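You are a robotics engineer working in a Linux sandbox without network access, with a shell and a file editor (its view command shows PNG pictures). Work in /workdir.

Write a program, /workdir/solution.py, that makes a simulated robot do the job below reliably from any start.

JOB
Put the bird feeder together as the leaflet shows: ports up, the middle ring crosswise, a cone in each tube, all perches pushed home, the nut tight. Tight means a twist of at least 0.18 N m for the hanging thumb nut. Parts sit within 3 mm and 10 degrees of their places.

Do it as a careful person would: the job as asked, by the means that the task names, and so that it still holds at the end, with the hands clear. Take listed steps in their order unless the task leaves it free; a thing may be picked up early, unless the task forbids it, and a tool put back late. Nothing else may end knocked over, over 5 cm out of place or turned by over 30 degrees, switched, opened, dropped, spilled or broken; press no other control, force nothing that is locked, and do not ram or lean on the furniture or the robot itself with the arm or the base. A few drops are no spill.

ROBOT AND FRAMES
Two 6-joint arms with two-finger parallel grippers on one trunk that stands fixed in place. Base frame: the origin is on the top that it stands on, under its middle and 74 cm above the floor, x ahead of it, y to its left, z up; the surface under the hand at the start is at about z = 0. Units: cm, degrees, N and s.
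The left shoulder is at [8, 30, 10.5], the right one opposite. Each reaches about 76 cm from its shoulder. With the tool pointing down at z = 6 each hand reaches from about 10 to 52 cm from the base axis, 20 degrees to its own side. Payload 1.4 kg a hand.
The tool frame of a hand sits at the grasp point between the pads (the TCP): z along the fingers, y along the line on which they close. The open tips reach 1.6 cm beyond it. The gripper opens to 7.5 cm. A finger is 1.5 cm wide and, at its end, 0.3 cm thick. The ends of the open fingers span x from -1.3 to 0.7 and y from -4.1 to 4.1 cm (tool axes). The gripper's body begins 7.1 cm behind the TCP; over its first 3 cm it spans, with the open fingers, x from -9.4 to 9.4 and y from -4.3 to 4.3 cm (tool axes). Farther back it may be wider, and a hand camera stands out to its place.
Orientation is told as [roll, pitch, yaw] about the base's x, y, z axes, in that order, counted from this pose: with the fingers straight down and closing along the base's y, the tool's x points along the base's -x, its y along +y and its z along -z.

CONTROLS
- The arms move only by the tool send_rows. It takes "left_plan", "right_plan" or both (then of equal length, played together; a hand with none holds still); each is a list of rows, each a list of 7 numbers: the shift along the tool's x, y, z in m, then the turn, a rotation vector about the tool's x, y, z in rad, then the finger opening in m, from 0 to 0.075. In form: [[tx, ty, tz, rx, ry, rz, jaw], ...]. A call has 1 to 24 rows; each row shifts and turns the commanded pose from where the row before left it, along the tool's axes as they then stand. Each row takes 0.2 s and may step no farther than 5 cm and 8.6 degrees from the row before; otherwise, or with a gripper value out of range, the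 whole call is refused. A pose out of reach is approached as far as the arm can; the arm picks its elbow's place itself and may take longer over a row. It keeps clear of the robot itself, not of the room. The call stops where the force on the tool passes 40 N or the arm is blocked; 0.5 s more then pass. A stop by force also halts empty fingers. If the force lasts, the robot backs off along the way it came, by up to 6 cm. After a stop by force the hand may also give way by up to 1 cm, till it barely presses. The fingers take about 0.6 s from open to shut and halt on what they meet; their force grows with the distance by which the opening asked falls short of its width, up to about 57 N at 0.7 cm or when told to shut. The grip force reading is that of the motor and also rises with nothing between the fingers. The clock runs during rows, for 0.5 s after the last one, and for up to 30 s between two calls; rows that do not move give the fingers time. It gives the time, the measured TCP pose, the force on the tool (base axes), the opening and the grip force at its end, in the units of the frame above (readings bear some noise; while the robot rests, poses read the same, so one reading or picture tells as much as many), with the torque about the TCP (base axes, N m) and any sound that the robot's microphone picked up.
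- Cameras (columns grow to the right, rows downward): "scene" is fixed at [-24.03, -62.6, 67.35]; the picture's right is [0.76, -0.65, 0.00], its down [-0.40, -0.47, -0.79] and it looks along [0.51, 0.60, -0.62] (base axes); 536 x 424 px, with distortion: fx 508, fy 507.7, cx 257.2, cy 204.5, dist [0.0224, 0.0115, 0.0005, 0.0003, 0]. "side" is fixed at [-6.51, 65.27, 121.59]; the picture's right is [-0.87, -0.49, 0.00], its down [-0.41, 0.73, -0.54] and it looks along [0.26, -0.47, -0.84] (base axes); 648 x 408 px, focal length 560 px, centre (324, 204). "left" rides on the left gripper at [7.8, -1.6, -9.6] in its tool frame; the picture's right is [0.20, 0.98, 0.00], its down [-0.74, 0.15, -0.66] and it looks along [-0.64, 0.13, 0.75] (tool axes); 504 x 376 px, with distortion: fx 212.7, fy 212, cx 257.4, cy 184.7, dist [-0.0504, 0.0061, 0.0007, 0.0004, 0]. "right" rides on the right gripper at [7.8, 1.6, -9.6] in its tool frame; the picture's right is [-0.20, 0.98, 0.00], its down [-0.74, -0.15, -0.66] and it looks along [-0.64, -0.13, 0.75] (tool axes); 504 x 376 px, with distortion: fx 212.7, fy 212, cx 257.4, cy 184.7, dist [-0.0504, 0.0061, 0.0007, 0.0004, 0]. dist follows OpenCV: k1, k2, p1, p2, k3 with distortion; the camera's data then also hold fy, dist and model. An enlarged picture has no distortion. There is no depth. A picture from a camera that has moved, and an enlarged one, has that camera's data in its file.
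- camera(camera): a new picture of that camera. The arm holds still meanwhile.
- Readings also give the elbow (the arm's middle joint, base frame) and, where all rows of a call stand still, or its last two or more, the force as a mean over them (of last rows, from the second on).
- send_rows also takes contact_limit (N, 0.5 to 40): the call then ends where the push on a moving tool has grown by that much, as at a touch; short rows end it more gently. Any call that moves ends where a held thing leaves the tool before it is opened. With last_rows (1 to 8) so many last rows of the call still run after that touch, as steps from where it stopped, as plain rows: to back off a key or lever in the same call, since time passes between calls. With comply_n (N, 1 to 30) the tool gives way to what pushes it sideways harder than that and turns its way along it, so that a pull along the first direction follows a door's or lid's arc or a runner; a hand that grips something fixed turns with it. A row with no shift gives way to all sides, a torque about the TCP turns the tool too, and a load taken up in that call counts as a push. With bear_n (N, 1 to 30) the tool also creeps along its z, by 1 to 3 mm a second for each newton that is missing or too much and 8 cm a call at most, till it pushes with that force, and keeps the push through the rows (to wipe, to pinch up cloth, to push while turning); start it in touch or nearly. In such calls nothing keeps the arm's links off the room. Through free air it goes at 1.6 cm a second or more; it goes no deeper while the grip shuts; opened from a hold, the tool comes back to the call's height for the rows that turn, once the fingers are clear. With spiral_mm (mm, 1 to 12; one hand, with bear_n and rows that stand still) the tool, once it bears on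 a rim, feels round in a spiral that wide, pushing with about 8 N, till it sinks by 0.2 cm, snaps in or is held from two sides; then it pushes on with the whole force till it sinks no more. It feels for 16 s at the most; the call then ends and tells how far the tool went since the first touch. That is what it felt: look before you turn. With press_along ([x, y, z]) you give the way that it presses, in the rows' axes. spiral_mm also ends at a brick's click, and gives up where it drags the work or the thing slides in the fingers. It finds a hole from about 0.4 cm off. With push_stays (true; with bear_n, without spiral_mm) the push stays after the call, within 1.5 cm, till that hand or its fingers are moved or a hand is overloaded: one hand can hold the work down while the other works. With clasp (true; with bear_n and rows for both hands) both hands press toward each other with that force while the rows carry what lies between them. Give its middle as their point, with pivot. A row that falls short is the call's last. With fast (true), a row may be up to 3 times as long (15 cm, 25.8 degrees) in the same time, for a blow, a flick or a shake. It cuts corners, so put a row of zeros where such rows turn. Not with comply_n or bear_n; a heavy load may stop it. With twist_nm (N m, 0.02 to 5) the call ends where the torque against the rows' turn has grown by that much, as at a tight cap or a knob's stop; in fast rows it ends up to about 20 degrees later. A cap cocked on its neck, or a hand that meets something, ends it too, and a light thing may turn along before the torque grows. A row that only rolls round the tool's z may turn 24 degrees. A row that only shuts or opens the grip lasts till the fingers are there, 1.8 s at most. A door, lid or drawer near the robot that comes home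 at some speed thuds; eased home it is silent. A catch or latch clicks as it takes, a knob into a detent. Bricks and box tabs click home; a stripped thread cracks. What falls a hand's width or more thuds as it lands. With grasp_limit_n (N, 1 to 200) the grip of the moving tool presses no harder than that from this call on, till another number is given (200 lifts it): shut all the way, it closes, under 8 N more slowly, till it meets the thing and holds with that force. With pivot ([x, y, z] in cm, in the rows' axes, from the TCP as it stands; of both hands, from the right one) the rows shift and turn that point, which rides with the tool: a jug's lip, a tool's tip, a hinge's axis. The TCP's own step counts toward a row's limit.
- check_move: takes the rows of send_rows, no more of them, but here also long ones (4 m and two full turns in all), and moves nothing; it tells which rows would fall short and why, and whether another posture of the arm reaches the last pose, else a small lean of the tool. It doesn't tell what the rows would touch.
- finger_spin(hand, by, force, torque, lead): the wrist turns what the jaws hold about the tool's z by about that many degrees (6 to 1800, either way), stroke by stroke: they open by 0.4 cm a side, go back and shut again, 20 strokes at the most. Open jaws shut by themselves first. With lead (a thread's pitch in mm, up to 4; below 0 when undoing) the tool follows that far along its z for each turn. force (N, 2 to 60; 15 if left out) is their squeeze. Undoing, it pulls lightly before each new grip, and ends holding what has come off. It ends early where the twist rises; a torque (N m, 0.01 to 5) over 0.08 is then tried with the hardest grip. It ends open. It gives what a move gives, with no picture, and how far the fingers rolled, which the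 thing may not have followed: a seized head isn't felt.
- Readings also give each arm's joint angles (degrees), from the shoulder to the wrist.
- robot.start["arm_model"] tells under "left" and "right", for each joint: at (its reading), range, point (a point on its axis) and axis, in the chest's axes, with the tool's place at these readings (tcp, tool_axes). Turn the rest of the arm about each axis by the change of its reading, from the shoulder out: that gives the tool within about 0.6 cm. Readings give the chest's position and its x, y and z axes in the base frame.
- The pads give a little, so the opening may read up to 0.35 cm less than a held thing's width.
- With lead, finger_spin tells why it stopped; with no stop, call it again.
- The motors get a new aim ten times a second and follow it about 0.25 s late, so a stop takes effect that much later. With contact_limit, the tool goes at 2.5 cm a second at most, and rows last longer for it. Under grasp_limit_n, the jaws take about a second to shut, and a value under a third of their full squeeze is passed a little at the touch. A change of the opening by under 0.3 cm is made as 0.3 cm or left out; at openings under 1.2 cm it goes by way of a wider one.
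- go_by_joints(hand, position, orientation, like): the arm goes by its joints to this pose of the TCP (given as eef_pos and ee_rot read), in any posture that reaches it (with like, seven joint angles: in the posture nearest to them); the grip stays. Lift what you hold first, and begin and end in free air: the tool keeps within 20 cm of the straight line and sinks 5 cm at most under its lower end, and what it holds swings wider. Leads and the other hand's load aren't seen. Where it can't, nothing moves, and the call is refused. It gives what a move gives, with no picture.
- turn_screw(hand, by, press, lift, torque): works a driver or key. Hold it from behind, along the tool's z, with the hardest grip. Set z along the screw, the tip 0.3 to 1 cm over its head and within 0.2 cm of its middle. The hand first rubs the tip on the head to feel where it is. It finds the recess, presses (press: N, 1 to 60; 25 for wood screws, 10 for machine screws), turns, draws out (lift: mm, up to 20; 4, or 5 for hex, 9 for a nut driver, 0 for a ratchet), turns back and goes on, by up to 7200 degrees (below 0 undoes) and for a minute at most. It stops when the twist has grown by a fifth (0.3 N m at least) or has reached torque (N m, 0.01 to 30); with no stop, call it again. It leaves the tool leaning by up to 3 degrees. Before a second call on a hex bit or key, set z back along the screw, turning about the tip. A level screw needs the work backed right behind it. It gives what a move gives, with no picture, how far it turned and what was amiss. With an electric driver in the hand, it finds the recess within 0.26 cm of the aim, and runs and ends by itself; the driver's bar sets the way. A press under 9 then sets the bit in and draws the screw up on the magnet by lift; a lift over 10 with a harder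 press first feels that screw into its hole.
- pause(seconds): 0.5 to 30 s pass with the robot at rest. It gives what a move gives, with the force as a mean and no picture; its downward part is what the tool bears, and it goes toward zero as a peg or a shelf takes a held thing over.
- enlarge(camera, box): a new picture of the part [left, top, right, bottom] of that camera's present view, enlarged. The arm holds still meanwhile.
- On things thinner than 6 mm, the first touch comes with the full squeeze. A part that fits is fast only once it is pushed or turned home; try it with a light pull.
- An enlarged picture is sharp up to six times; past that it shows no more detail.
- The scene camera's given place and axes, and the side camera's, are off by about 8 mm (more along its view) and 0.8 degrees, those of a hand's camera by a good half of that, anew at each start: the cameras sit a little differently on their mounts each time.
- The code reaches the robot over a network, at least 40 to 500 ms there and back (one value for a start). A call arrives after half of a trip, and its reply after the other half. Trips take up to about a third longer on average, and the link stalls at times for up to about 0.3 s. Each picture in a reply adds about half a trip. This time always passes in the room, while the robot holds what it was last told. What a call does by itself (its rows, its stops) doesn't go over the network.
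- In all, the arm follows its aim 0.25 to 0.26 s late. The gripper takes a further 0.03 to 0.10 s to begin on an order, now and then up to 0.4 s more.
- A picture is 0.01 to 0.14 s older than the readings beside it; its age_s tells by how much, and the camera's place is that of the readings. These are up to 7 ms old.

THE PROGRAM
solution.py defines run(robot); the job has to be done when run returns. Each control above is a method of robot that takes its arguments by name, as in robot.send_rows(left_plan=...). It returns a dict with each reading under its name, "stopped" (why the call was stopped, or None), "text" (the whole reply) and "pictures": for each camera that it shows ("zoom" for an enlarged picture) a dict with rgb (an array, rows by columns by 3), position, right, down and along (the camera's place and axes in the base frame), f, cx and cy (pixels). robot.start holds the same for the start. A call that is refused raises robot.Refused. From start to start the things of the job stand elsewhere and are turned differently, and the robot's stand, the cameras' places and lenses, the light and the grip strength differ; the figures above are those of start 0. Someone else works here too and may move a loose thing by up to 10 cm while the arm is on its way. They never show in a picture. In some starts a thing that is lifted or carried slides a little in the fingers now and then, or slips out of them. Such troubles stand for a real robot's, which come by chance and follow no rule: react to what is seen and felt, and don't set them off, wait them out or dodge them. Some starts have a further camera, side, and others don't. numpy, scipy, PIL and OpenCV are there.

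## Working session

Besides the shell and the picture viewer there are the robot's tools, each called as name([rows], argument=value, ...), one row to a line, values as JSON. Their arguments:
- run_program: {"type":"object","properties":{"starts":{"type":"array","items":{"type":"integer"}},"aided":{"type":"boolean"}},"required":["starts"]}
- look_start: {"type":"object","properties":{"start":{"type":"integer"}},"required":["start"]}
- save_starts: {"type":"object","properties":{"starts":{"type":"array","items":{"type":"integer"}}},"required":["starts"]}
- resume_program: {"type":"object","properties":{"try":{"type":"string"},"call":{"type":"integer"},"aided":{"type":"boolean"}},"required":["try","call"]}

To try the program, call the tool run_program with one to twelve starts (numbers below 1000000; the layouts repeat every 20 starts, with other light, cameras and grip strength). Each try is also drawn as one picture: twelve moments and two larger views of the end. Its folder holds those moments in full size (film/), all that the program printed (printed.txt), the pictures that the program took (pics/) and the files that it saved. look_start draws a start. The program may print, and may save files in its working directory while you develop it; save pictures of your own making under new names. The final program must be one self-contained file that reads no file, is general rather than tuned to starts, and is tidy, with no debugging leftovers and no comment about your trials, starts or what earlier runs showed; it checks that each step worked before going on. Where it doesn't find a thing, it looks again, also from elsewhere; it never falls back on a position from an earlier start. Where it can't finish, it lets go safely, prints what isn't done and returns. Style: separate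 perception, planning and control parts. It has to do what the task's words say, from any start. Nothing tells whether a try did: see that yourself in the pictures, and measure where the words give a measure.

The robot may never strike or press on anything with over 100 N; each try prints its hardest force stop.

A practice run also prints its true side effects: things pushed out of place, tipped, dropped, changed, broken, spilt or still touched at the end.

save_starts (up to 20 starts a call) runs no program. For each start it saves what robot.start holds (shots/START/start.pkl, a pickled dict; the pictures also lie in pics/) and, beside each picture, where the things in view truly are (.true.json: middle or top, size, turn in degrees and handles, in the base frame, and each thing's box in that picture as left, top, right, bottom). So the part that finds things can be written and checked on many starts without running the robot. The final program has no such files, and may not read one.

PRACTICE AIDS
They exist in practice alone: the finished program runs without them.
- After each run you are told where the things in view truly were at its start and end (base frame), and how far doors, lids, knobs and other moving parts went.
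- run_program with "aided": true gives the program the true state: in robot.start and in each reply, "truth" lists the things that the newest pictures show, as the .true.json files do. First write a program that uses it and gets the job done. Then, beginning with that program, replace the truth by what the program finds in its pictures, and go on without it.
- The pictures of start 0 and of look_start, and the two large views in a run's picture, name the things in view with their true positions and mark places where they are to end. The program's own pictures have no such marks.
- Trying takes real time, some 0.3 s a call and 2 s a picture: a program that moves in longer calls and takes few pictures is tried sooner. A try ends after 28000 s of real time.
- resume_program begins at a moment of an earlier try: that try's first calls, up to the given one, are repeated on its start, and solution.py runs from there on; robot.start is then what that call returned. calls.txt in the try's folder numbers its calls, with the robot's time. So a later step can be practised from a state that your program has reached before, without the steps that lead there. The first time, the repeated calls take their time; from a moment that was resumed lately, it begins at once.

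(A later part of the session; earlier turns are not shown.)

```bash
cd /workdir; cat src/40_find.py src/50_space.py
```

```text
# ======================================================================================
# Perception: finding the things
# ======================================================================================

CELL = 0.25
TABLE = np.dstack([*np.mgrid[4:62:CELL, -76:76:CELL], np.zeros((232, 608))])
TEAL = (165, 0.08, 0.45), (205, 0.34, 1)
STANDING = doubt([0.5, 0.5, 0.15], [1, 1, 8])
RESTING = doubt([0.5, 0.5, 0.25], [0.3, 0.3, 6])
IN_HAND = doubt([0.3, 0.1, 0.3], [3, 6, 5])


def coloured(view, colour):
    """1 for each pixel of that colour, else 0."""
    return np.float32(cv2.inRange(view.hsv, *map(np.float32, colour)) > 0)


def colour_map(views, colour, height):
    """For each cell of the table, the share of the views that show the colour at that height."""
    cells, votes, weights = TABLE + height * Z, 0, 0
    for view in views:
        pixels, rays = view.project(cells), view.eye - cells
        weight = read_pixels(view.free, pixels) * (-rays @ view.pose[:3, 2] > 1)
        weight *= np.maximum(rays[..., 2], 0) / norm(rays, axis=2) ** 3 * view.focal[0] ** 2
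        votes, weights = votes + weight * read_pixels(coloured(view, colour), pixels), weights + weight
    return np.float32(votes / (weights + 2))


def spot_dish(views):
    """Roughly where the base stands, by its wide green dish; None if no view shows it."""
    window = round(1.4 * DISH_RADIUS / CELL)
    share = cv2.blur(colour_map(views, BASE.colour, 1.2), (window, window))
    share[(TABLE[..., 0] < 12) | (TABLE[..., 0] > 52) | (np.abs(TABLE[..., 1]) > 45)] = 0
    print("dish", share.max())  # DEV
    return TABLE.reshape(-1, 3)[share.argmax()] if share.max() > 0.45 else None


def find_trays(views):
    """The corners of each tray, anticlockwise."""
    teal = np.uint8(colour_map(views, TEAL, TRAY_RIM - 0.2) > 0.5)
    teal = cv2.morphologyEx(teal, cv2.MORPH_CLOSE, np.ones((3, 3)))
    trays = []
    for outline in cv2.findContours(teal.T.copy(), cv2.RETR_EXTERNAL, cv2.CHAIN_APPROX_SIMPLE)[0]:
        if cv2.contourArea(outline) * CELL ** 2 > 300:
            trays.append(TABLE[0, 0, :2] + CELL * cv2.boxPoints(cv2.minAreaRect(outline)))
    return trays


def colour_spots(kind, views):
    """Places where something of the kind's colour and size lies, the likeliest first."""
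    share = colour_map(views, kind.colour, TRAY_FLOOR + transform(kind.rests[0], kind.middle)[2])
    wider = round((2 * kind.radius + 1.5) / CELL)
    share = cv2.morphologyEx(share, cv2.MORPH_TOPHAT, np.ones((wider, wider)))
    share = cv2.GaussianBlur(share, (0, 0), 0.5 * kind.span / CELL)
    peaks = (share == cv2.dilate(share, np.ones((9, 9)))) & (share > 0.25 * kind.radius / kind.span)
    return TABLE[peaks][np.argsort(-share[peaks])]


def best_views(views, point, count):
    """The views that show the point in most detail."""
    showing = [view for view in views if unhidden(point[None], view, view.blinds)[0]]
    return sorted(showing, key=lambda view: norm(point - view.eye) / view.focal[0])[:count]


def match_near(kind, rests, spot, views, radius):
    """How well the views show such a part lying within radius of the spot, and its pose."""
    step = np.clip(kind.radius / 6, 0.2, 0.3)
    poses = [shift(spot) @ turn(Z, yaw) @ rest for rest in rests
             for yaw in range(0, kind.period if abs(rest[2, 2]) > 0.99 else 180 if kind is PERCH else 360, 10)]
    return best_match(kind.shape, poses, views, lattice(X, Y, radius, step), 0.6 * step)


def tint(kind, pose, views):
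    """The share of such a part's surface that has its colour in the views."""
    points, shares = transform(pose, kind.shape.sample(300)), [np.zeros(1)]
    for view in views:
        pixels = view.project(points[unhidden(points, view, [*view.blinds, (kind.shape, pose)])])
        if len(pixels):
            shares.append(read_pixels(coloured(view, kind.colour), pixels[None])[0])
    return np.concatenate(shares).mean()


def seek(kind, views, scene, count):
    """Guesses at so many parts of the kind, apart from the known parts, the best first."""
    if kind is TUBE:
        spots, radius = TABLE[::24, ::24].reshape(-1, 3), 3.2
        spots = spots[scene.inside_trays(spots) > -1]
    else:
        spots, radius = colour_spots(kind, views)[:count + 8], 1
    matches = [match_near(kind, kind.rests[:1], spot, best_views(views, spot + Z, 4), radius)
               for spot in spots + scene.level(spots)[:, None] * Z if scene.vacant(spot + Z, -radius)]
    found = []
    for _, pose in sorted(matches, key=lambda match: -match[0]):
        middle = transform(pose, kind.middle)
        apart = all(norm(transform(other.pose, kind.middle) - middle) > 1.5 * kind.radius for other in found)
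        if len(found) < count + 2 and apart and scene.vacant(middle, 0.5 * kind.radius):
            found.append(Guess(kind.shape, pose, STANDING))
            fit(found[-1:], best_views(views, middle, 5))
    found.sort(key=lambda guess: -guess.support)
    print("  seek", kind.name, " ".join("%.2f/%.2f(%.1f %.1f %.2f)" % (g.support, tint(kind, g.pose, best_views(views, g.pose[:3, 3] + Z, 5)), *transform(g.pose, kind.middle)) for g in found))  # DEV
    return [guess for guess in found[:count] if guess.support > kind.proof]


def find_leaflet(spots):
    """Points all over the upright board that most of the high spots lie on; None without one."""
    spots = spots[(spots[:, 2] > 3) & (spots[:, 2] < 35) & (spots[:, 0] > 35) & (spots[:, 0] < 75)]
    chance, best = np.random.default_rng(0), spots[:0]
    for _ in range(300 * (len(spots) > 60)):
        a, b, c = chance.choice(spots, 3, replace=False)
        normal = unit(np.cross(b - a, c - a))
        if abs(normal[0]) > 0.6:
            best = max(best, spots[np.abs((spots - a) @ normal) < 0.7], key=len)
    if len(best) < 60:
        return None
    normal = np.linalg.svd(best - best.mean(0), full_matrices=False)[2][2]
    across = unit(np.cross(Z, normal))
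    up = np.cross(normal, across)
    foot = best.mean(0) - up * best.mean(0)[2] / up[2]
    left, right = np.percentile((best - foot) @ across, [2, 98])
    print("leaflet", len(spots), len(best), foot, up, left, right)  # DEV
    return np.array([foot + a * across + b * up
                     for a in np.arange(left - 6, right + 7, 1.5) for b in np.arange(0, 36, 1.5)])


def find_base(views, lean):
    """A guess at the base, free to lean by about so many degrees; None if the views don't show it."""
    spot = spot_dish(views)
    if spot is None:
        return None
    views = list({*best_views(views, spot + Z, 5), *best_views(views, spot + 22 * Z, 4)})
    guess = Guess(BASE.shape, match_near(BASE, BASE.rests, spot, views, 2)[1], doubt(1, [lean, lean, 8]))
    fit([guess], views, 0.4)
    print("  base", guess.pose[:3, 3], round(guess.support, 2))  # DEV
    return guess


def table_tilt(scene):
    """The change of frame that brings the parts, as they were seen, to lie on the level table."""
    middles = np.array([part.middle for part in scene.parts])
    rise = [part.middle[2] - transform(scene.rested(part.kind, part.pose), part.kind.middle)[2]
            for part in scene.parts]
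    rows = np.c_[middles[:, :2], np.ones(len(rise))]
    slope = np.linalg.solve(rows.T @ rows + np.diag([10, 10, 0]), rows.T @ rise)
    print("level", np.degrees(slope[:2]), slope[2].round(2), rise - rows @ slope)  # DEV
    return nudged(np.eye(4), np.array([0, 0, -slope[2], -slope[1], slope[0], 0]))


def spins(part, angles):
    """The part's pose, and the same turned about the vertical by these angles where that shows."""
    angles = angles if part.kind.period > 1 or abs(part.place[2, 2]) < 0.9 else ()
    return [shift(part.middle) @ turn(Z, angle) @ shift(-part.middle) @ part.place for angle in (0, *angles)]


def find_lying(part, view):
    """A guess at a part that lies about where it was seen before."""
    offsets = np.concatenate([lattice(X, Y, 1.5, 0.12) + height * Z for height in (-0.24, 0, 0.24)])
    _, pose = best_match(part.kind.shape, spins(part, (-10, -5, 5, 10)), [view], offsets, 0.08, 0.1)
    guess = Guess(part.kind.shape, pose, RESTING)
    fit([guess], [view], 0.1)
    print("   lying", part.kind.name, difference(guess.pose, part.place) / doubt(1, 1), "%.2f/%.2f" % (guess.support, tint(part.kind, guess.pose, [view])))  # DEV
    return guess


def match_held(part, view):
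    """The pose of a part that may have slid or turned in the fingers, by its own hand's view."""
    tool, shape = part.carrier.place, part.kind.shape
    pivot = tool @ shift(FINGER_TIPS)
    poses = [pivot @ turn(Y, pitch) @ inverse(pivot) @ part.place @ turn(Z, spin)
             for pitch in (0, -6, 6, -12, 12) for spin in ((0, -4, 4, -8, 8) if part.kind.period > 1 else (0,))]
    return best_match(shape, poses, [view], lattice(tool[:3, 0], tool[:3, 2], 1.0, 0.1), 0.07, 0.25)[1]


def find_held(part, view):
    guess = Guess(part.kind.shape, match_held(part, view), IN_HAND, part.carrier.place[:3, :3])
    fit([guess], [view], 0.1)
    print("   held", part.kind.name, difference(inverse(part.carrier.place) @ guess.pose, part.pose) / doubt(1, 1), "%.2f/%.2f" % (guess.support, tint(part.kind, guess.pose, [view])), part.carrier.width)  # DEV
    return guess


def relate(part, target, own_view, other_view, loose=True):
    """Sees a held part and its target in two views: that of its own hand and that of the other.

    The two arms' reckonings differ a little, so the target is told in that of the part's arm.
    A part that is still loose of its target may have slid in the fingers. Returns the guesses at both.
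    """
    offsets = np.mgrid[-8:9, -8:9, -8:9].reshape(3, -1).T * 0.12
    pose = match_held(part, own_view) if loose else part.place
    if target.carrier:
        target_pose = match_held(target, other_view)
    else:
        _, target_pose = best_match(target.kind.shape, spins(target, (-4, 4)), [other_view],
                                    lattice(X, Y, 1.2, 0.12), 0.07, 0.15)
    scores = (scan(part.kind.shape, pose, [other_view], offsets, 0.07)
              + scan(target.kind.shape, target_pose, [own_view], -offsets, 0.07))
    offset = offsets[np.argmax(scores * (1 - 0.2 * np.sum(offsets ** 2, 1)))]
    other_view.move(shift(-offset))
    axes = np.linalg.svd(unit(pose[:3, 3] - own_view.eye)[None])[2].T
    guesses = [Guess(part.kind.shape, pose, doubt([0.2, 0.02, 0.02], [0.3, 1, 1]) * (1 if loose else 0.3), axes),
               Guess(target.kind.shape, shift(-offset) @ target_pose, doubt(0.3, 1 if target.carrier else [0.4, 0.4, 2]))]
    fit(guesses, [own_view, other_view], 0.08, [SURE, doubt(0.3, 0.4)])
    print("      relate", offset, scores.max().round(2), np.array([g.support for g in guesses]), difference(guesses[0].pose, part.place) / doubt(1, 1))  # DEV
    return guesses


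def perch_depth(ring, side, view):
    """How deep a perch is in the ring's socket, by a view from its side; None if there is none."""
    offsets = np.mgrid[-7:8, -7:8, -7:8].reshape(3, -1).T * 0.14
    whole = ring.kind.shape.joined(PERCH.shape, socket_pose(side, SOCKET_DEPTH))
    guess = Guess(whole, best_match(whole, [ring.place], [view], offsets, 0.08, 0.1)[1], doubt(0.3, 1))
    fit([guess], [view], 0.1)
    mouth = guess.pose @ socket_pose(side, 0)
    axis = mouth[:3, 2]
    offsets = lattice(axis, 0.2 * unit(np.cross(axis, ring.middle - view.eye)), 1.0, 0.04) - 0.8 * axis
    score, pose = best_match(PERCH_END, [mouth], [view], offsets, 0.04)
    print("   depth", round(guess.support, 2), round(score, 2), (inverse(mouth) @ pose)[:3, 3])  # DEV
    return -(inverse(mouth) @ pose)[2, 3] if score > 0.25 else None


def find_threaded(part, base, views):
    """A guess at a part that may be anywhere on the rod above its present pose."""
    for view in views:
        view.move(base.place @ inverse(find_lying(base, view).pose))
    rise = np.arange(-0.3, ROD_TOP - part.place[2, 3], 0.15)
    offsets = (lattice(X, Y, 0.3, 0.15) + rise[:, None, None] * Z).reshape(-1, 3)
    leans = [shift(part.middle) @ turn(direction(azimuth), lean) @ shift(-part.middle) @ part.place
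             for azimuth in range(0, 360, 45) for lean in (7, 15)]
    _, pose = best_match(part.kind.shape, spins(part, (-5, 5)) + leans, views, offsets, 0.08, 0.25)
    guesses = [Guess(part.kind.shape, pose, doubt(0.2, 3)), Guess(base.kind.shape, base.place, SURE)]
    fit(guesses, views, 0.1, [doubt(0.2, 0.3)] * len(views))
    e = inverse(part.place) @ guesses[0].pose; print("   seated", e[:3, 3], np.degrees(e[:2, 2]), round(heading(e[:3, 0])), np.array([g.support for g in guesses]))  # DEV
    return guesses[0]


def base_shift(base, view):
    """Where the view shows the base, if that is plainly not where it was; else None."""
    near, _ = best_match(base.kind.shape, [base.place], [view], lattice(X, Y, 2.5, 0.25), 0.15)
    far, pose = best_match(base.kind.shape, [base.place], [view], lattice(X, Y, 12, 0.3), 0.15)
    DEV.notes.append(("shift", DEV.calls, view.hand, near, far, pose[:3, 3] - base.place[:3, 3]))  # DEV
    return pose if far > 1.3 * near + 0.05 else None


# ======================================================================================
# Planning: free space and paths
# ======================================================================================

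def balls(points, radius):
    return np.c_[np.reshape(points, (-1, 3)), np.full(np.size(points) // 3, radius)]


FINGER_BALLS = balls(np.r_[FINGERS[1].marks[::5], FINGERS[1].sample(30)], 0.15)
HAND_BALLS = np.r_[
    balls(np.linspace((-8.9, -3.8, -6.7), (-8.9, 3.8, -6.7), 13), 0.5),
    balls(list(itertools.product((-7.9, -4.4, -0.9), (-2.8, 0, 2.8), [-8.0])), 1.8),
    balls(np.linspace((-4.4, 0, -11), (-4.4, 0, -18), 3), 3.4),
    balls([(-8, 0, -10.5)], 1.8)]


class Body:
    """An arm in one posture, as balls."""

    def __init__(self, arm, q, opening):
        self.tool, (foot, shoulder, elbow, wrist, cross, _), axes = arm.chain.links(q)
        camera = arm.mount[:3, 3]
        finger = FINGER_BALLS + [0, opening / 2, 0, 0]
        self.hand = np.r_[finger, finger * [1, -1, 1, 1], HAND_BALLS, balls(camera, 1.6),
                          balls(np.linspace((-1, 0, -11.7), camera, 6), 0.7)]
        self.hand[:, :3] = transform(self.tool, self.hand[:, :3])
        motor = cross + 0.5 * ((cross - wrist) @ axes[4]) * axes[4]
        self.hand = np.r_[self.hand, balls([motor, wrist], 4.4)]
        self.upper = np.r_[balls([foot - 2 * Z, shoulder], 5.8),
                           balls(np.linspace(shoulder, elbow, 10), 4.0)]
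        self.fore = np.r_[balls(elbow, 6.0), balls(np.linspace(elbow + 3 * Z, wrist, 8)[:-1], 4.4)]
        self.all = np.r_[self.hand, self.fore, self.upper]


def gap_between(first, second):
    return (cdist(first[:, :3], second[:, :3]) - first[:, 3:] - second[:, 3]).min()


TRUNK_BALLS = np.r_[balls(np.linspace((0, 0, 8), (0, 0, 60), 20), 3), balls((0, 0, 2), 6.5)]
LEVERS = np.array([45, 45, 40, 28, 22, 13])     # about how far a joint moves the hand, per radian
FAR = 5.0


def travel(start, goal):
    return norm((goal - start) * LEVERS)


def screened(points, eye, spheres):
    """Which of the points the balls hide from the eye."""
    rays, centres = points - eye, spheres[:, :3] - eye
    along = np.clip(unit(rays) @ centres.T, 0, norm(rays, axis=1, keepdims=True))
    return np.any(np.sum(centres ** 2, 1) - 2 * along * (unit(rays) @ centres.T) + along ** 2 < spheres[:, 3] ** 2, 1)


class Space:
    """The room that one arm has among the things, and beside the other arm in the given postures."""

    def __init__(self, arm, scene, without=(), partner=None):
        self.arm, self.scene, other = arm, scene, arm.partner
        parts = [part for part in scene.parts if part not in without]
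        carriers = (None, other) if partner is None else (None,)
        self.things = cKDTree(np.concatenate([scene.fixtures] + [part.points for part in parts
                                                                 if part.carrier in carriers]))
        self.robot = np.concatenate([TRUNK_BALLS] + [Body(other, q, other.opening).all
                                                     for q in ([other.q] if partner is None else partner)])
        self.load = np.concatenate([np.zeros((0, 3))] + [transform(part.pose, part.kind.points)
                                                         for part in parts if part.carrier is arm])

    def gap(self, spheres):
        """How far the balls are from all things, up to FAR."""
        return self.things.query(spheres[:, :3], distance_upper_bound=2 * FAR + 1)[0] - spheres[:, 3]

    def clearance(self, q, opening=None):
        body = Body(self.arm, q, self.arm.opening if opening is None else opening)
        hand = np.r_[body.hand, balls(transform(body.tool, self.load[::3]), 0.1)]
        moving = np.r_[hand, body.fore]
        floor = moving[:, 2] - moving[:, 3] - self.scene.level(moving) + 0.3
        return min(FAR, floor.min(), self.gap(np.r_[moving, body.upper[5:]]).min(),
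                   gap_between(hand, body.upper) - 1, gap_between(moving[::-1][::2], self.robot) - 1)

    def advance(self, start, goal, needs):
        """The last posture on the straight way to the goal that keeps the clearance needs(q)."""
        way, gone, last = max(travel(start, goal), 1e-6), 0, start
        while last is not goal:
            q = start + (goal - start) * gone / way if gone < way else goal
            spare = self.clearance(q) - needs(q)
            if spare < 0:
                break
            last, gone = q, gone + 0.6 + 0.8 * spare
        return last

    def route(self, start, goal, margin):
        """Joint waypoints of a free way to the goal, or None. Grows a tree from either end."""
        ends = [(q, self.clearance(q) - 0.3) for q in (start, goal)]

        def needs(q):
            return min(margin, *(gap + 0.04 * margin * travel(end, q) for end, gap in ends))

        if self.advance(start, goal, needs) is goal:
            return [goal]
        chain, trees = self.arm.chain, [[[start]], [[goal]]]
        for attempt in range(700):
            spot = start + (goal - start) * CHANCE.random()
            spot += CHANCE.normal(size=6) * CHANCE.uniform(2, min(8 + attempt / 6, 35)) / LEVERS
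            spot, branches = np.clip(spot, chain.low + 0.05, chain.high - 0.05), {}
            for k in (attempt % 2, 1 - attempt % 2):
                branch = min(trees[k], key=lambda way: travel(way[-1], spot))
                end = self.advance(branch[-1], spot, needs)
                branches[k] = branch + [end if end is spot else 0.2 * branch[-1] + 0.8 * end]
                if end is not spot and travel(branch[-1], end) < 1.5:
                    break
                trees[k].append(branches[k])
                spot = branches[k][-1]
            if len(branches) == 2 and branches[0][-1] is branches[1][-1]:
                return self.shortened(branches[0] + branches[1][-2::-1], needs)[1:]
        return None

    def shortened(self, way, needs):
        """Cuts the corners of a way, and leaves out the waypoints that aren't needed."""
        for _ in range(12 * len(way)):
            if len(way) < 3:
                break
            k = CHANCE.integers(1, len(way) - 1)
            before, after = way[k - 1], way[k + 1]
            inner = CHANCE.dirichlet((1, 4, 1)) @ way[k - 1:k + 2]
            if self.advance(before, after, needs) is after:
                del way[k]
            elif self.advance(inner, after, needs) is after and self.advance(inner, before, needs) is before:
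                way[k] = inner
        return way

    def comfort(self, tool, opening=None, clearance=0.0):
        """From 0 to 1, how far a pose is from joint limits and from touching; 0 if it won't do."""
        q = self.arm.chain.reach(tool)
        if q is None:
            return 0
        room = self.clearance(q, opening) - clearance
        return 0 if room < 0 else min(0.4 + 0.5 * room, 1) * np.clip(0.3 + self.arm.chain.ease(q) / 25, 0.1, 1)
```

```bash
cd /workdir; cat src/55_plan.py src/60_arm.py
```

```text
# ======================================================================================
# Planning: where to look from, how to grasp, where to work
# ======================================================================================

SIGHT = np.array([1.8, 0, 3.0])         # the camera has a free view through this point of the tool
HOVER = shift(4.5 * Z)
CHANCE = np.random.default_rng(0)


def climb(merit, low, high, draws=1000, steps=120):
    """The values in these bounds with the highest merit found; None if none has any."""
    starts = CHANCE.uniform(low, high, (draws, len(low)))
    peaks = []
    for best, values in sorted(((merit(values), values) for values in starts), key=lambda peak: -peak[0])[:4]:
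        for size in np.geomspace(0.06, 0.01, steps):
            step = np.clip(values + CHANCE.normal(0, size * np.subtract(high, low)), low, high)
            best, values = max((best, values), (merit(step), step), key=lambda peak: peak[0])
        peaks.append((best, values))
    best, values = max(peaks, key=lambda peak: peak[0])
    print("   climb", merit.__qualname__.split(".")[0], np.array([peak[0] for peak in peaks]), values.round())  # DEV
    return values if best > 0 else None


def aimed(arm, target, aside, tilt, lean, roll, distance):
    """A pose of the hand from which its camera looks at the target."""
    eye = arm.camera[:3, 3]
    return (hand_pose(target, heading(target - arm.foot) + aside, tilt) @ turn(X, lean) @ turn(Z, roll)
            @ shift(-eye - distance * unit(SIGHT - eye)))


def detail(view, points):
    """From 0 to 1, how well a view shows each of these points of the table."""
    rays = view.eye - points
    free = read_pixels(view.free, view.project(points)[None])[0] * (-rays @ view.pose[:3, 2] > 1)
    return free * np.minimum(1, np.maximum(unit(rays)[:, 2], points[:, 2] > 8) * 900 / np.sum(rays ** 2, 1))


def survey_postures(space, points, count, tilts=(-25, 30), clearance=3.5):
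    """Postures whose views between them show the points several times over."""
    arm, options = space.arm, []
    for _ in range(6000):
        tool = aimed(arm, CHANCE.choice(points), *CHANCE.uniform((-180, tilts[0], -30, 0, 23), (180, tilts[1], 30, 0, 34)))
        if len(options) < 10 * count + 20 and space.comfort(tool, clearance=clearance) > 0.45:
            options.append((arm.chain.reach(tool), detail(arm.prospect(tool), points)))
    wanted, chosen = np.ones(len(points)), []
    while options and len(chosen) < count:
        q, shown = options.pop(np.argmax([wanted @ shown for _, shown in options]))
        wanted *= 1 - 0.5 * shown
        chosen.append(q)
    return chosen


def tour(start, postures):
    """The postures in an order that keeps the way short."""
    order, left = [start], list(postures)
    while left:
        order.append(left.pop(np.argmin([travel(order[-1], q) for q in left])))
    return order[1:]


def grasp_at(point, azimuth, tilt):
    """The hand with its finger tips either side of the point."""
    return hand_pose(point, azimuth, tilt) @ shift((-np.clip(tilt / 75, -0.5, 0.56), 0, -1.58))


def opening_for(kind):
    return min(OPEN, kind.width + 1.8)


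def crossing(scene, arm, spot):
    """By how many degrees the arm has to swing past the base to get there."""
    inward = -np.sign(arm.foot[1])
    return max(0, inward * (heading(spot - arm.foot) - heading(scene.base.middle - arm.foot)))


def ease_of(space, tool, opening):
    """How comfortable it is to come down to a pose from above."""
    ease = space.comfort(tool, opening, 0.2)
    ease = ease and min(ease, *(space.comfort(shift(height * Z) @ tool, opening, 0.2)
                                for height in (1.5, 3, HOVER[2, 3])))
    return ease / (1 + crossing(space.scene, space.arm, tool[:3, 3]) / 20)


def meeting(scene, ring, perch, side):
    """Poses of the ring and of the perch in its socket's mouth that suit both arms."""
    arms = holder, pusher = ring.carrier, perch.carrier
    spaces = [Space(arm, scene, partner=[]) for arm in arms]
    mouth = socket_pose(side, 0)
    across = heading((inverse(ring.pose @ mouth))[:3, 1]) - heading(inverse(perch.pose)[:3, 2])

    def poses(values):
        *spot, aside, tilt, roll, twist = values
        place = hand_pose(spot, heading(spot - holder.foot) + aside, tilt) @ turn(Z, roll) @ ring.pose
        return place, mouth @ turn(Z, across + twist)

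    def merit(values):
        place, seat = poses(values)
        tools = place @ inverse(ring.pose), place @ seat @ shift(-SOCKET_DEPTH * Z) @ inverse(perch.pose)
        postures = [arm.chain.reach(tool, -20) for arm, tool in zip(arms, tools)]
        if any(q is None for q in postures):
            return -9
        ease = min(30, *(arm.chain.ease(q) for arm, q in zip(arms, postures))) / 30
        if ease < 0:
            return ease - 5
        gap = gap_between(*(Body(arm, q, arm.width).all for arm, q in zip(arms, postures)))
        beyond = pusher.chain.reach(shift(-4 * (place @ seat)[:3, 2]) @ tools[1])
        room = min(*(space.clearance(q) for space, q in zip(spaces, postures)),
                   0 if beyond is None else spaces[1].clearance(beyond) + 1)
        off_base = norm(((place @ seat)[:3, 3] - scene.base.middle)[:2])
        return (ease + min(gap / 2, 1) + room / FAR + 0.3 * min(off_base / 14, 1) - 2.3
                - 0.004 * sum(crossing(scene, arm, values[:3]) for arm in arms)
                - 0.01 * values[2] - 0.5 * np.sin(np.radians(values[6])) ** 2)

    values = climb(merit, (12, -28, 6, -80, 0, -150, -90), (48, 28, 35, 80, 90, 150, 270), 2500)
    if values is None:
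        raise Trouble("no room to bring a perch to its ring")
    return poses(values)


def lookout(space, points, distances, liking=lambda eye: 1, blinds=()):
    """A posture from which the camera sees all the points, the present one if that will do."""
    arm = space.arm

    def worth(tool):
        q, view = arm.chain.reach(tool), arm.prospect(tool)
        if q is None:
            return -9
        seen = view.shows(view.project(points), 15) & unhidden(points, view, [*view.blinds, *blinds])
        lack = np.mean(~seen) + max(0, 1 - space.clearance(q, OPEN) / 2.5) + max(0, 1 - arm.chain.ease(q) / 8)
        return liking(view.eye) - 0.3 - (1 + 3 * lack if lack else 0)

    def pose(values):
        return aimed(arm, points.mean(0) + values[:3], *values[3:])

    if worth(arm.goal) > 0.5 and norm(arm.prospect(arm.goal).eye - points.mean(0)) < distances[1] + 3:
        return arm.q_goal
    values = climb(lambda values: worth(pose(values)), (-8, -8, -10, -90, 0, -25, -40, distances[0]),
                   (8, 8, 10, 90, 85, 25, 40, distances[1]), 400, 60)
    return None if values is None else arm.chain.reach(pose(values))


def sidestep(space):
    """A posture near the present one that is well clear of everything."""
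    arm = space.arm

    def merit(change):
        q = arm.q_goal + change
        spare = min(space.clearance(q) - 3, (arm.chain.ease(q) - 5) / 5, 1)
        return spare + (1 - travel(arm.q_goal, q) / 60 if spare > 0 else 0)

    change = climb(merit, [-0.8] * 6, [0.8] * 6, 150, 40)
    return arm.home if change is None else arm.q_goal + change


def top_grasps(part):
    """(liking, pose of the hand) for taking a part from above."""
    axis = part.place[:3, 2]
    if part.kind is PERCH:
        return [(1 - abs(tilt + 12) / 100, grasp_at(part.middle + end * axis - 0.6 * Z, heading(end * axis), tilt))
                for end in (0.5, -0.5) for tilt in (0, -10, -20)]
    foot, yaw = part.place[:3, 3], heading(part.place[:3, 0])
    if part.kind in RINGS:
        return [(1 - (abs(tilt) + abs(aside)) / 100, grasp_at(foot + 0.5 * Z, yaw + side + aside, tilt))
                for side in (0, 180) for aside in (0, 15, -15, 30, -30) for tilt in (0, 10, -10, 20)]
    return [(1 - abs(tilt) / 150, grasp_at(foot + part.kind.grip * Z, azimuth, tilt))
            for azimuth in range(0, 360, 15) for tilt in (0, 15, 30)]


def threading_ways(scene, kind, seat):
    """(ease, arm, grasp, yaw of the part) for bringing a part down the rod to that pose."""
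    foot, ways = scene.base.place[:3, 3], []
    for arm in scene.arms:
        space = Space(arm, scene, without=[scene.held_by(arm), scene.base], partner=[])
        for tilt, azimuth in itertools.product(kind.tilts, range(-120, 121, 6)):
            spots = [foot + (height + kind.grip) * Z for height in np.linspace(seat[2, 3], ROD_TOP + 2.5, 4)]
            ease = min(space.comfort(grasp_at(spot, azimuth, tilt), OPEN, 0.6) for spot in spots)
            aside = wrapped(azimuth - heading(seat[:3, 0]), 180) if kind.period > 1 else 0
            if ease and abs(aside) < 58:
                ease *= 1 - (abs(aside) + abs(wrapped(azimuth - heading(foot - arm.foot)))) / 400
                ways.append((ease, arm, grasp_at(kind.grip * Z, aside, tilt), azimuth - aside))
    return sorted(ways, key=lambda way: -way[0])


def holding(part, spot, yaw):
    """The pose of the hand that holds its part upright at the spot."""
    return shift(spot) @ turn(Z, yaw) @ inverse(part.pose)


def handiest(scene, parts, ways):
    """(arm, part, its pose, grasp, yaw on the rod) for taking up one of the parts in one of the ways.

    A part looks the same from several sides, so its pose may be told as turned. None if no way will do.
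    """
    distinct = {}
    for ease, arm, grasp, yaw in ways:
        distinct.setdefault((arm, grasp.round(3).tobytes()), (ease, arm, grasp, yaw))
    options = []
    for part in parts:
        spaces = {arm: Space(arm, scene, without=[part], partner=[]) for arm in scene.arms}
        for angle in range(0, 360, max(part.kind.period, 10)):
            pose = part.place @ turn(Z, angle)
            options += [(ease * ease_of(spaces[arm], pose @ grasp, opening_for(part.kind)), arm, part, pose, grasp, yaw)
                        for ease, arm, grasp, yaw in distinct.values()]
    best = max(options, key=lambda option: option[0])
    print("   handiest", best[1].name, round(best[0], 2), round(best[-1]))  # DEV
    return best[1:] if best[0] else None


def staging_place(scene, part, taker, grasp):
    """Where a held part can be set down so that an arm can take it up with that grasp, or None."""
    giver, opening = part.carrier, opening_for(part.kind)
    spaces = [Space(arm, scene, without=[part], partner=[]) for arm in (giver, taker)]
    corners, outline = np.concatenate(scene.trays), part.kind.points[::5]

    def place(values):
        spot = np.r_[values[:2], 0]
        azimuth = heading(spot - taker.foot) + values[2]
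        return shift(spot + scene.level(spot[None]) * Z) @ turn(Z, azimuth - heading(grasp[:3, 2]))

    def turned(values):
        return place(values) @ turn(Z, values[3] // part.kind.period * part.kind.period)

    def merit(values):
        room = min(3, spaces[0].gap(balls(transform(place(values), outline), 0)).min())
        ease = room > 1.2 and ease_of(spaces[1], place(values) @ grasp, opening)
        return ease and ease * room * ease_of(spaces[0], turned(values) @ inverse(part.pose), opening)

    values = climb(merit, (*corners.min(0) - 3, -60, 0), (*corners.max(0) + 3, 60, 359), 3000, 40)
    return None if values is None else turned(values)


def spare_place(scene, part):
    """Where a held part can be set down out of the way."""
    arm, kind = part.carrier, part.kind
    space, corners = Space(arm, scene, without=[part], partner=[]), np.concatenate(scene.trays)

    def place(values):
        spot = np.r_[values[:2], 0]
        return shift(spot + scene.level(spot[None]) * Z) @ turn(Z, values[2]) @ kind.rests[kind is PERCH]

    def merit(values):
        room = min(FAR, space.gap(balls(transform(place(values), kind.points[::5]), 0)).min())
        ease = room > 1.2 and ease_of(space, place(values) @ inverse(part.pose), opening_for(kind))
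        return ease * room / (1 + norm(values[:2] - part.middle[:2]) / 50)

    values = climb(merit, (*corners.min(0), 0), (*corners.max(0), 360), 2000, 40)
    if values is None:
        raise Trouble(f"no room to set the {kind.name} down")
    return place(values)



# ======================================================================================
# Control: the arms
# ======================================================================================

MAX_ROWS = 24
FRICTION_LAG = np.radians([0.1, 0.1, 0.07, 0.25, 0.28, 0.3])
COMPLIANCE = 0.01 / np.array([350, 380, 380, 20, 20, 20])      # radians for each N cm
PACE = np.array([40, 40, 35, 30, 25, 25])                       # cm of way that a radian counts for


def eased(count):
    """Fractions of a move that start and end gently."""
    t = np.arange(1, count + 1) / count
    return t if count < 4 else 0.5 * t + 0.25 * (1 - np.cos(np.pi * t))


def play(paths, rest=0, **options):
    """Leads each arm through its true joint angles, then rests; tells if a wanted touch ended it."""
    aims = {arm: arm.aims_for(path, 3 if options.get("fast") else 1) for arm, path in paths.items()}
    count = max(map(len, aims.values())) - 1 + rest
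    aims = {arm: poses + poses[-1:] * (count + 1 - len(poses)) for arm, poses in aims.items()}
    lead = next(iter(aims))
    for first in range(0, count, MAX_ROWS):
        legs = {arm: poses[first:first + MAX_ROWS + 1] for arm, poses in aims.items()}
        plans = {arm.name + "_plan": arm.rows_for(leg) for arm, leg in legs.items()}
        reply = lead.robot.send_rows(**plans, **options)
        lead.read(reply)
        lead.partner.read(reply)
        stop = reply["stopped"] or ("out of reach" if "out of reach" in reply["text"] else None)
        for arm, leg in legs.items():
            arm.aim = leg[-1]
            if stop:
                arm.halted(leg, reply["text"])
        DEV.move(lead, plans, options, reply)  # DEV
        if stop and "force on the tool changed" in reply["text"]:
            return True
        if stop:
            raise Trouble(f"the {lead.name} arm was stopped: {stop}")
    return False


class Arm:
    """Moves one arm in true poses, by way of what its motors have to read for them."""

    def __init__(self, robot, name):
        start = robot.start
        self.robot, self.name = robot, name
        self.motors = Chain(start["arm_model"][name], start["chest position"])
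        self.chain = Chain(start["arm_model"][name], start["chest position"])
        self.offsets = np.zeros(6)
        self.partner = None
        self.read(start)
        self.aim = self.told            # the commanded pose, as the motors tell poses
        self.home = self.q_goal = self.q
        self.lead = np.zeros(6)         # how far the command runs ahead, against friction
        self.strain = np.zeros(6)       # and how far beyond that, to exert a force
        self.jaw = OPEN
        self.lens = View(start["pictures"][name])
        self.camera = self.mount = inverse(self.told) @ self.lens.pose

    def read(self, reply):
        angles = Rotation.from_euler("xyz", reply[self.name + "_ee_rot"], degrees=True)
        self.told = make_pose(angles.as_matrix(), reply[self.name + "_eef_pos"]) @ FINGERS_DOWN
        self.q_told = np.radians(reply[self.name + "_joint angles"])[JOINTS]
        self.q_told = self.joints_for(self.told)
        self.width = reply[self.name + "_gripper_width"]
        self.force = np.array(reply.get(self.name + "_mean force", reply[self.name + "_force"]))
        self.torque = np.array(reply[self.name + "_wrist_torque"])

    def joints_for(self, told):
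        q = self.motors.solve(told, self.q_told)
        return self.q_told if q is None else q

    def true_joints(self, q_told):
        return q_told + self.offsets + self.motors.sag(q_told)

    def told_for(self, q):
        return self.motors.forward(q - self.offsets - self.motors.sag(q - self.offsets))

    @property
    def q(self):
        return self.true_joints(self.q_told)

    @property
    def place(self):
        return self.chain.forward(self.q)

    @property
    def goal(self):
        return self.chain.forward(self.q_goal)

    @property
    def foot(self):
        return self.chain.points[0]

    @property
    def opening(self):
        return max(self.width, self.jaw)

    def grips(self, part):
        return -0.45 < self.width - part.kind.width < 0.35

    def adopt(self, offsets, camera, foot):
        """Takes on a calibration."""
        self.q_goal = self.q_goal + offsets - self.offsets
        self.offsets, self.camera = offsets, camera
        self.chain.low, self.chain.high = self.motors.low + offsets, self.motors.high + offsets
        self.chain.move(shift(foot))

    def prospect(self, tool, opening=OPEN):
        """The view, without a picture of its own, that the camera would have from that pose."""
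        view = copy.copy(self.lens)
        view.pose, view.blinds = tool @ self.camera, hand_shapes(tool, opening)
        return view

    def look(self, points=None):
        """A picture of the hand's camera, enlarged to frame the points if there are any."""
        if points is None:
            reply = self.robot.camera(camera=self.name)
            view = View(reply["pictures"][self.name])
        else:
            box = self.prospect(self.place).frame(points)
            reply = self.robot.enlarge(camera=self.name, box=box)
            view = View(reply["pictures"]["zoom"])
        view.q, view.hand, view.width = self.q_told, self.name, self.width
        self.locate(view)
        view.blinds += hand_shapes(self.partner.place, self.partner.width)
        DEV.view(self, view, reply)  # DEV
        return view

    def locate(self, view):
        tool = self.chain.forward(self.true_joints(view.q))
        view.pose, view.blinds = tool @ self.camera, hand_shapes(tool, view.width)

    def aims_for(self, path, stride):
        """The commanded poses, from the present one on, that lead through the joint angles."""
        aims, before = [self.aim], self.q
        for q in path:
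            share = np.clip((q - before) / np.radians(0.1), -1, 1)
            self.lead = self.lead * (1 - np.abs(share)) + FRICTION_LAG * share
            self.q_goal = before = q
            step = difference(self.told_for(q + self.lead + self.strain), aims[-1])
            pieces = int(max(norm(step[:3]) / 4.8, norm(step[3:]) / np.radians(8.3)) / stride) + 1
            aims += [nudged(aims[-1], step * (k + 1) / pieces) for k in range(pieces)]
        return aims

    def rows_for(self, aims):
        steps = [inverse(a) @ b for a, b in zip(aims, aims[1:])]
        return [np.r_[step[:3, 3] / 100, rotation_vector(step[:3, :3]), self.jaw / 100].round(9).tolist()
                for step in steps]

    def halted(self, leg, text):
        """Finds the commanded pose again after a stop on the way through these aims."""
        self.aim, self.q_goal = self.told, self.q
        self.lead = self.strain = np.zeros(6)
        if "on the row's line" in text:
            line = [nudged(a, t * difference(b, a)) for a, b in zip(leg, leg[1:])
                    for t in np.linspace(0, 1, 20)]
            self.aim = min(line, key=lambda aim: norm(difference(aim, self.told) / doubt(1, 10)))

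    def sweep(self, waypoints, speed=22, rest=1):
        """Goes by the joints through the waypoints, at about that many cm a second."""
        path, q = [], self.q_goal
        for goal in waypoints:
            way = np.abs((goal - q) * PACE).max()
            path += [q + (goal - q) * t for t in eased(int(way / (0.2 * speed)) + 1)]
            q = goal
        return play({self: path}, rest)

    def path_through(self, poses):
        q, path = self.q_goal, []
        for pose in poses:
            solved = self.chain.solve(pose, q)
            q = q if solved is None else solved
            path.append(q)
        return path

    def line(self, goal, speed=8, rest=0, **options):
        """Goes straight to a pose, at about that many cm a second."""
        start, step = self.goal, difference(goal, self.goal)
        count = int(max(norm(step[:3]), 20 * norm(step[3:])) / (0.2 * speed)) + 1
        return play({self: self.path_through(nudged(start, step * t) for t in eased(count))}, rest, **options)

    def trim(self):
        """After a move through free air: learns from how far the arm has ended off its goal."""
        miss = difference(self.told, self.told_for(self.q_goal))
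        self.aim = nudged(self.aim, miss * np.repeat([0.4, 0.2], 3))
        return norm(miss[:3])

    def settle(self, goal, within=0.15, tries=3):
        """Goes straight to a pose in free air, and again while it ends too far off."""
        for _ in range(tries):
            self.line(goal, 6)
            if self.trim() < within:
                break

    @contextmanager
    def backing_out(self):
        """Takes the hand straight back to where it is now if there is trouble."""
        start = self.goal
        try:
            yield
        except Trouble:
            self.strain = self.partner.strain = np.zeros(6)
            with suppress(Trouble):
                self.line(start, 4)
            raise

    def exert(self, force, point):
        """From the next move on, the hand pushes with that force at that point."""
        rider = shift(transform(inverse(self.goal), point))
        self.strain = COMPLIANCE * (force @ self.chain.jacobian(self.q_goal, rider)[1][:3])

    def set_jaw(self, opening, **options):
        self.jaw = min(OPEN, opening)
        return play({self: []}, 1, **options)
```

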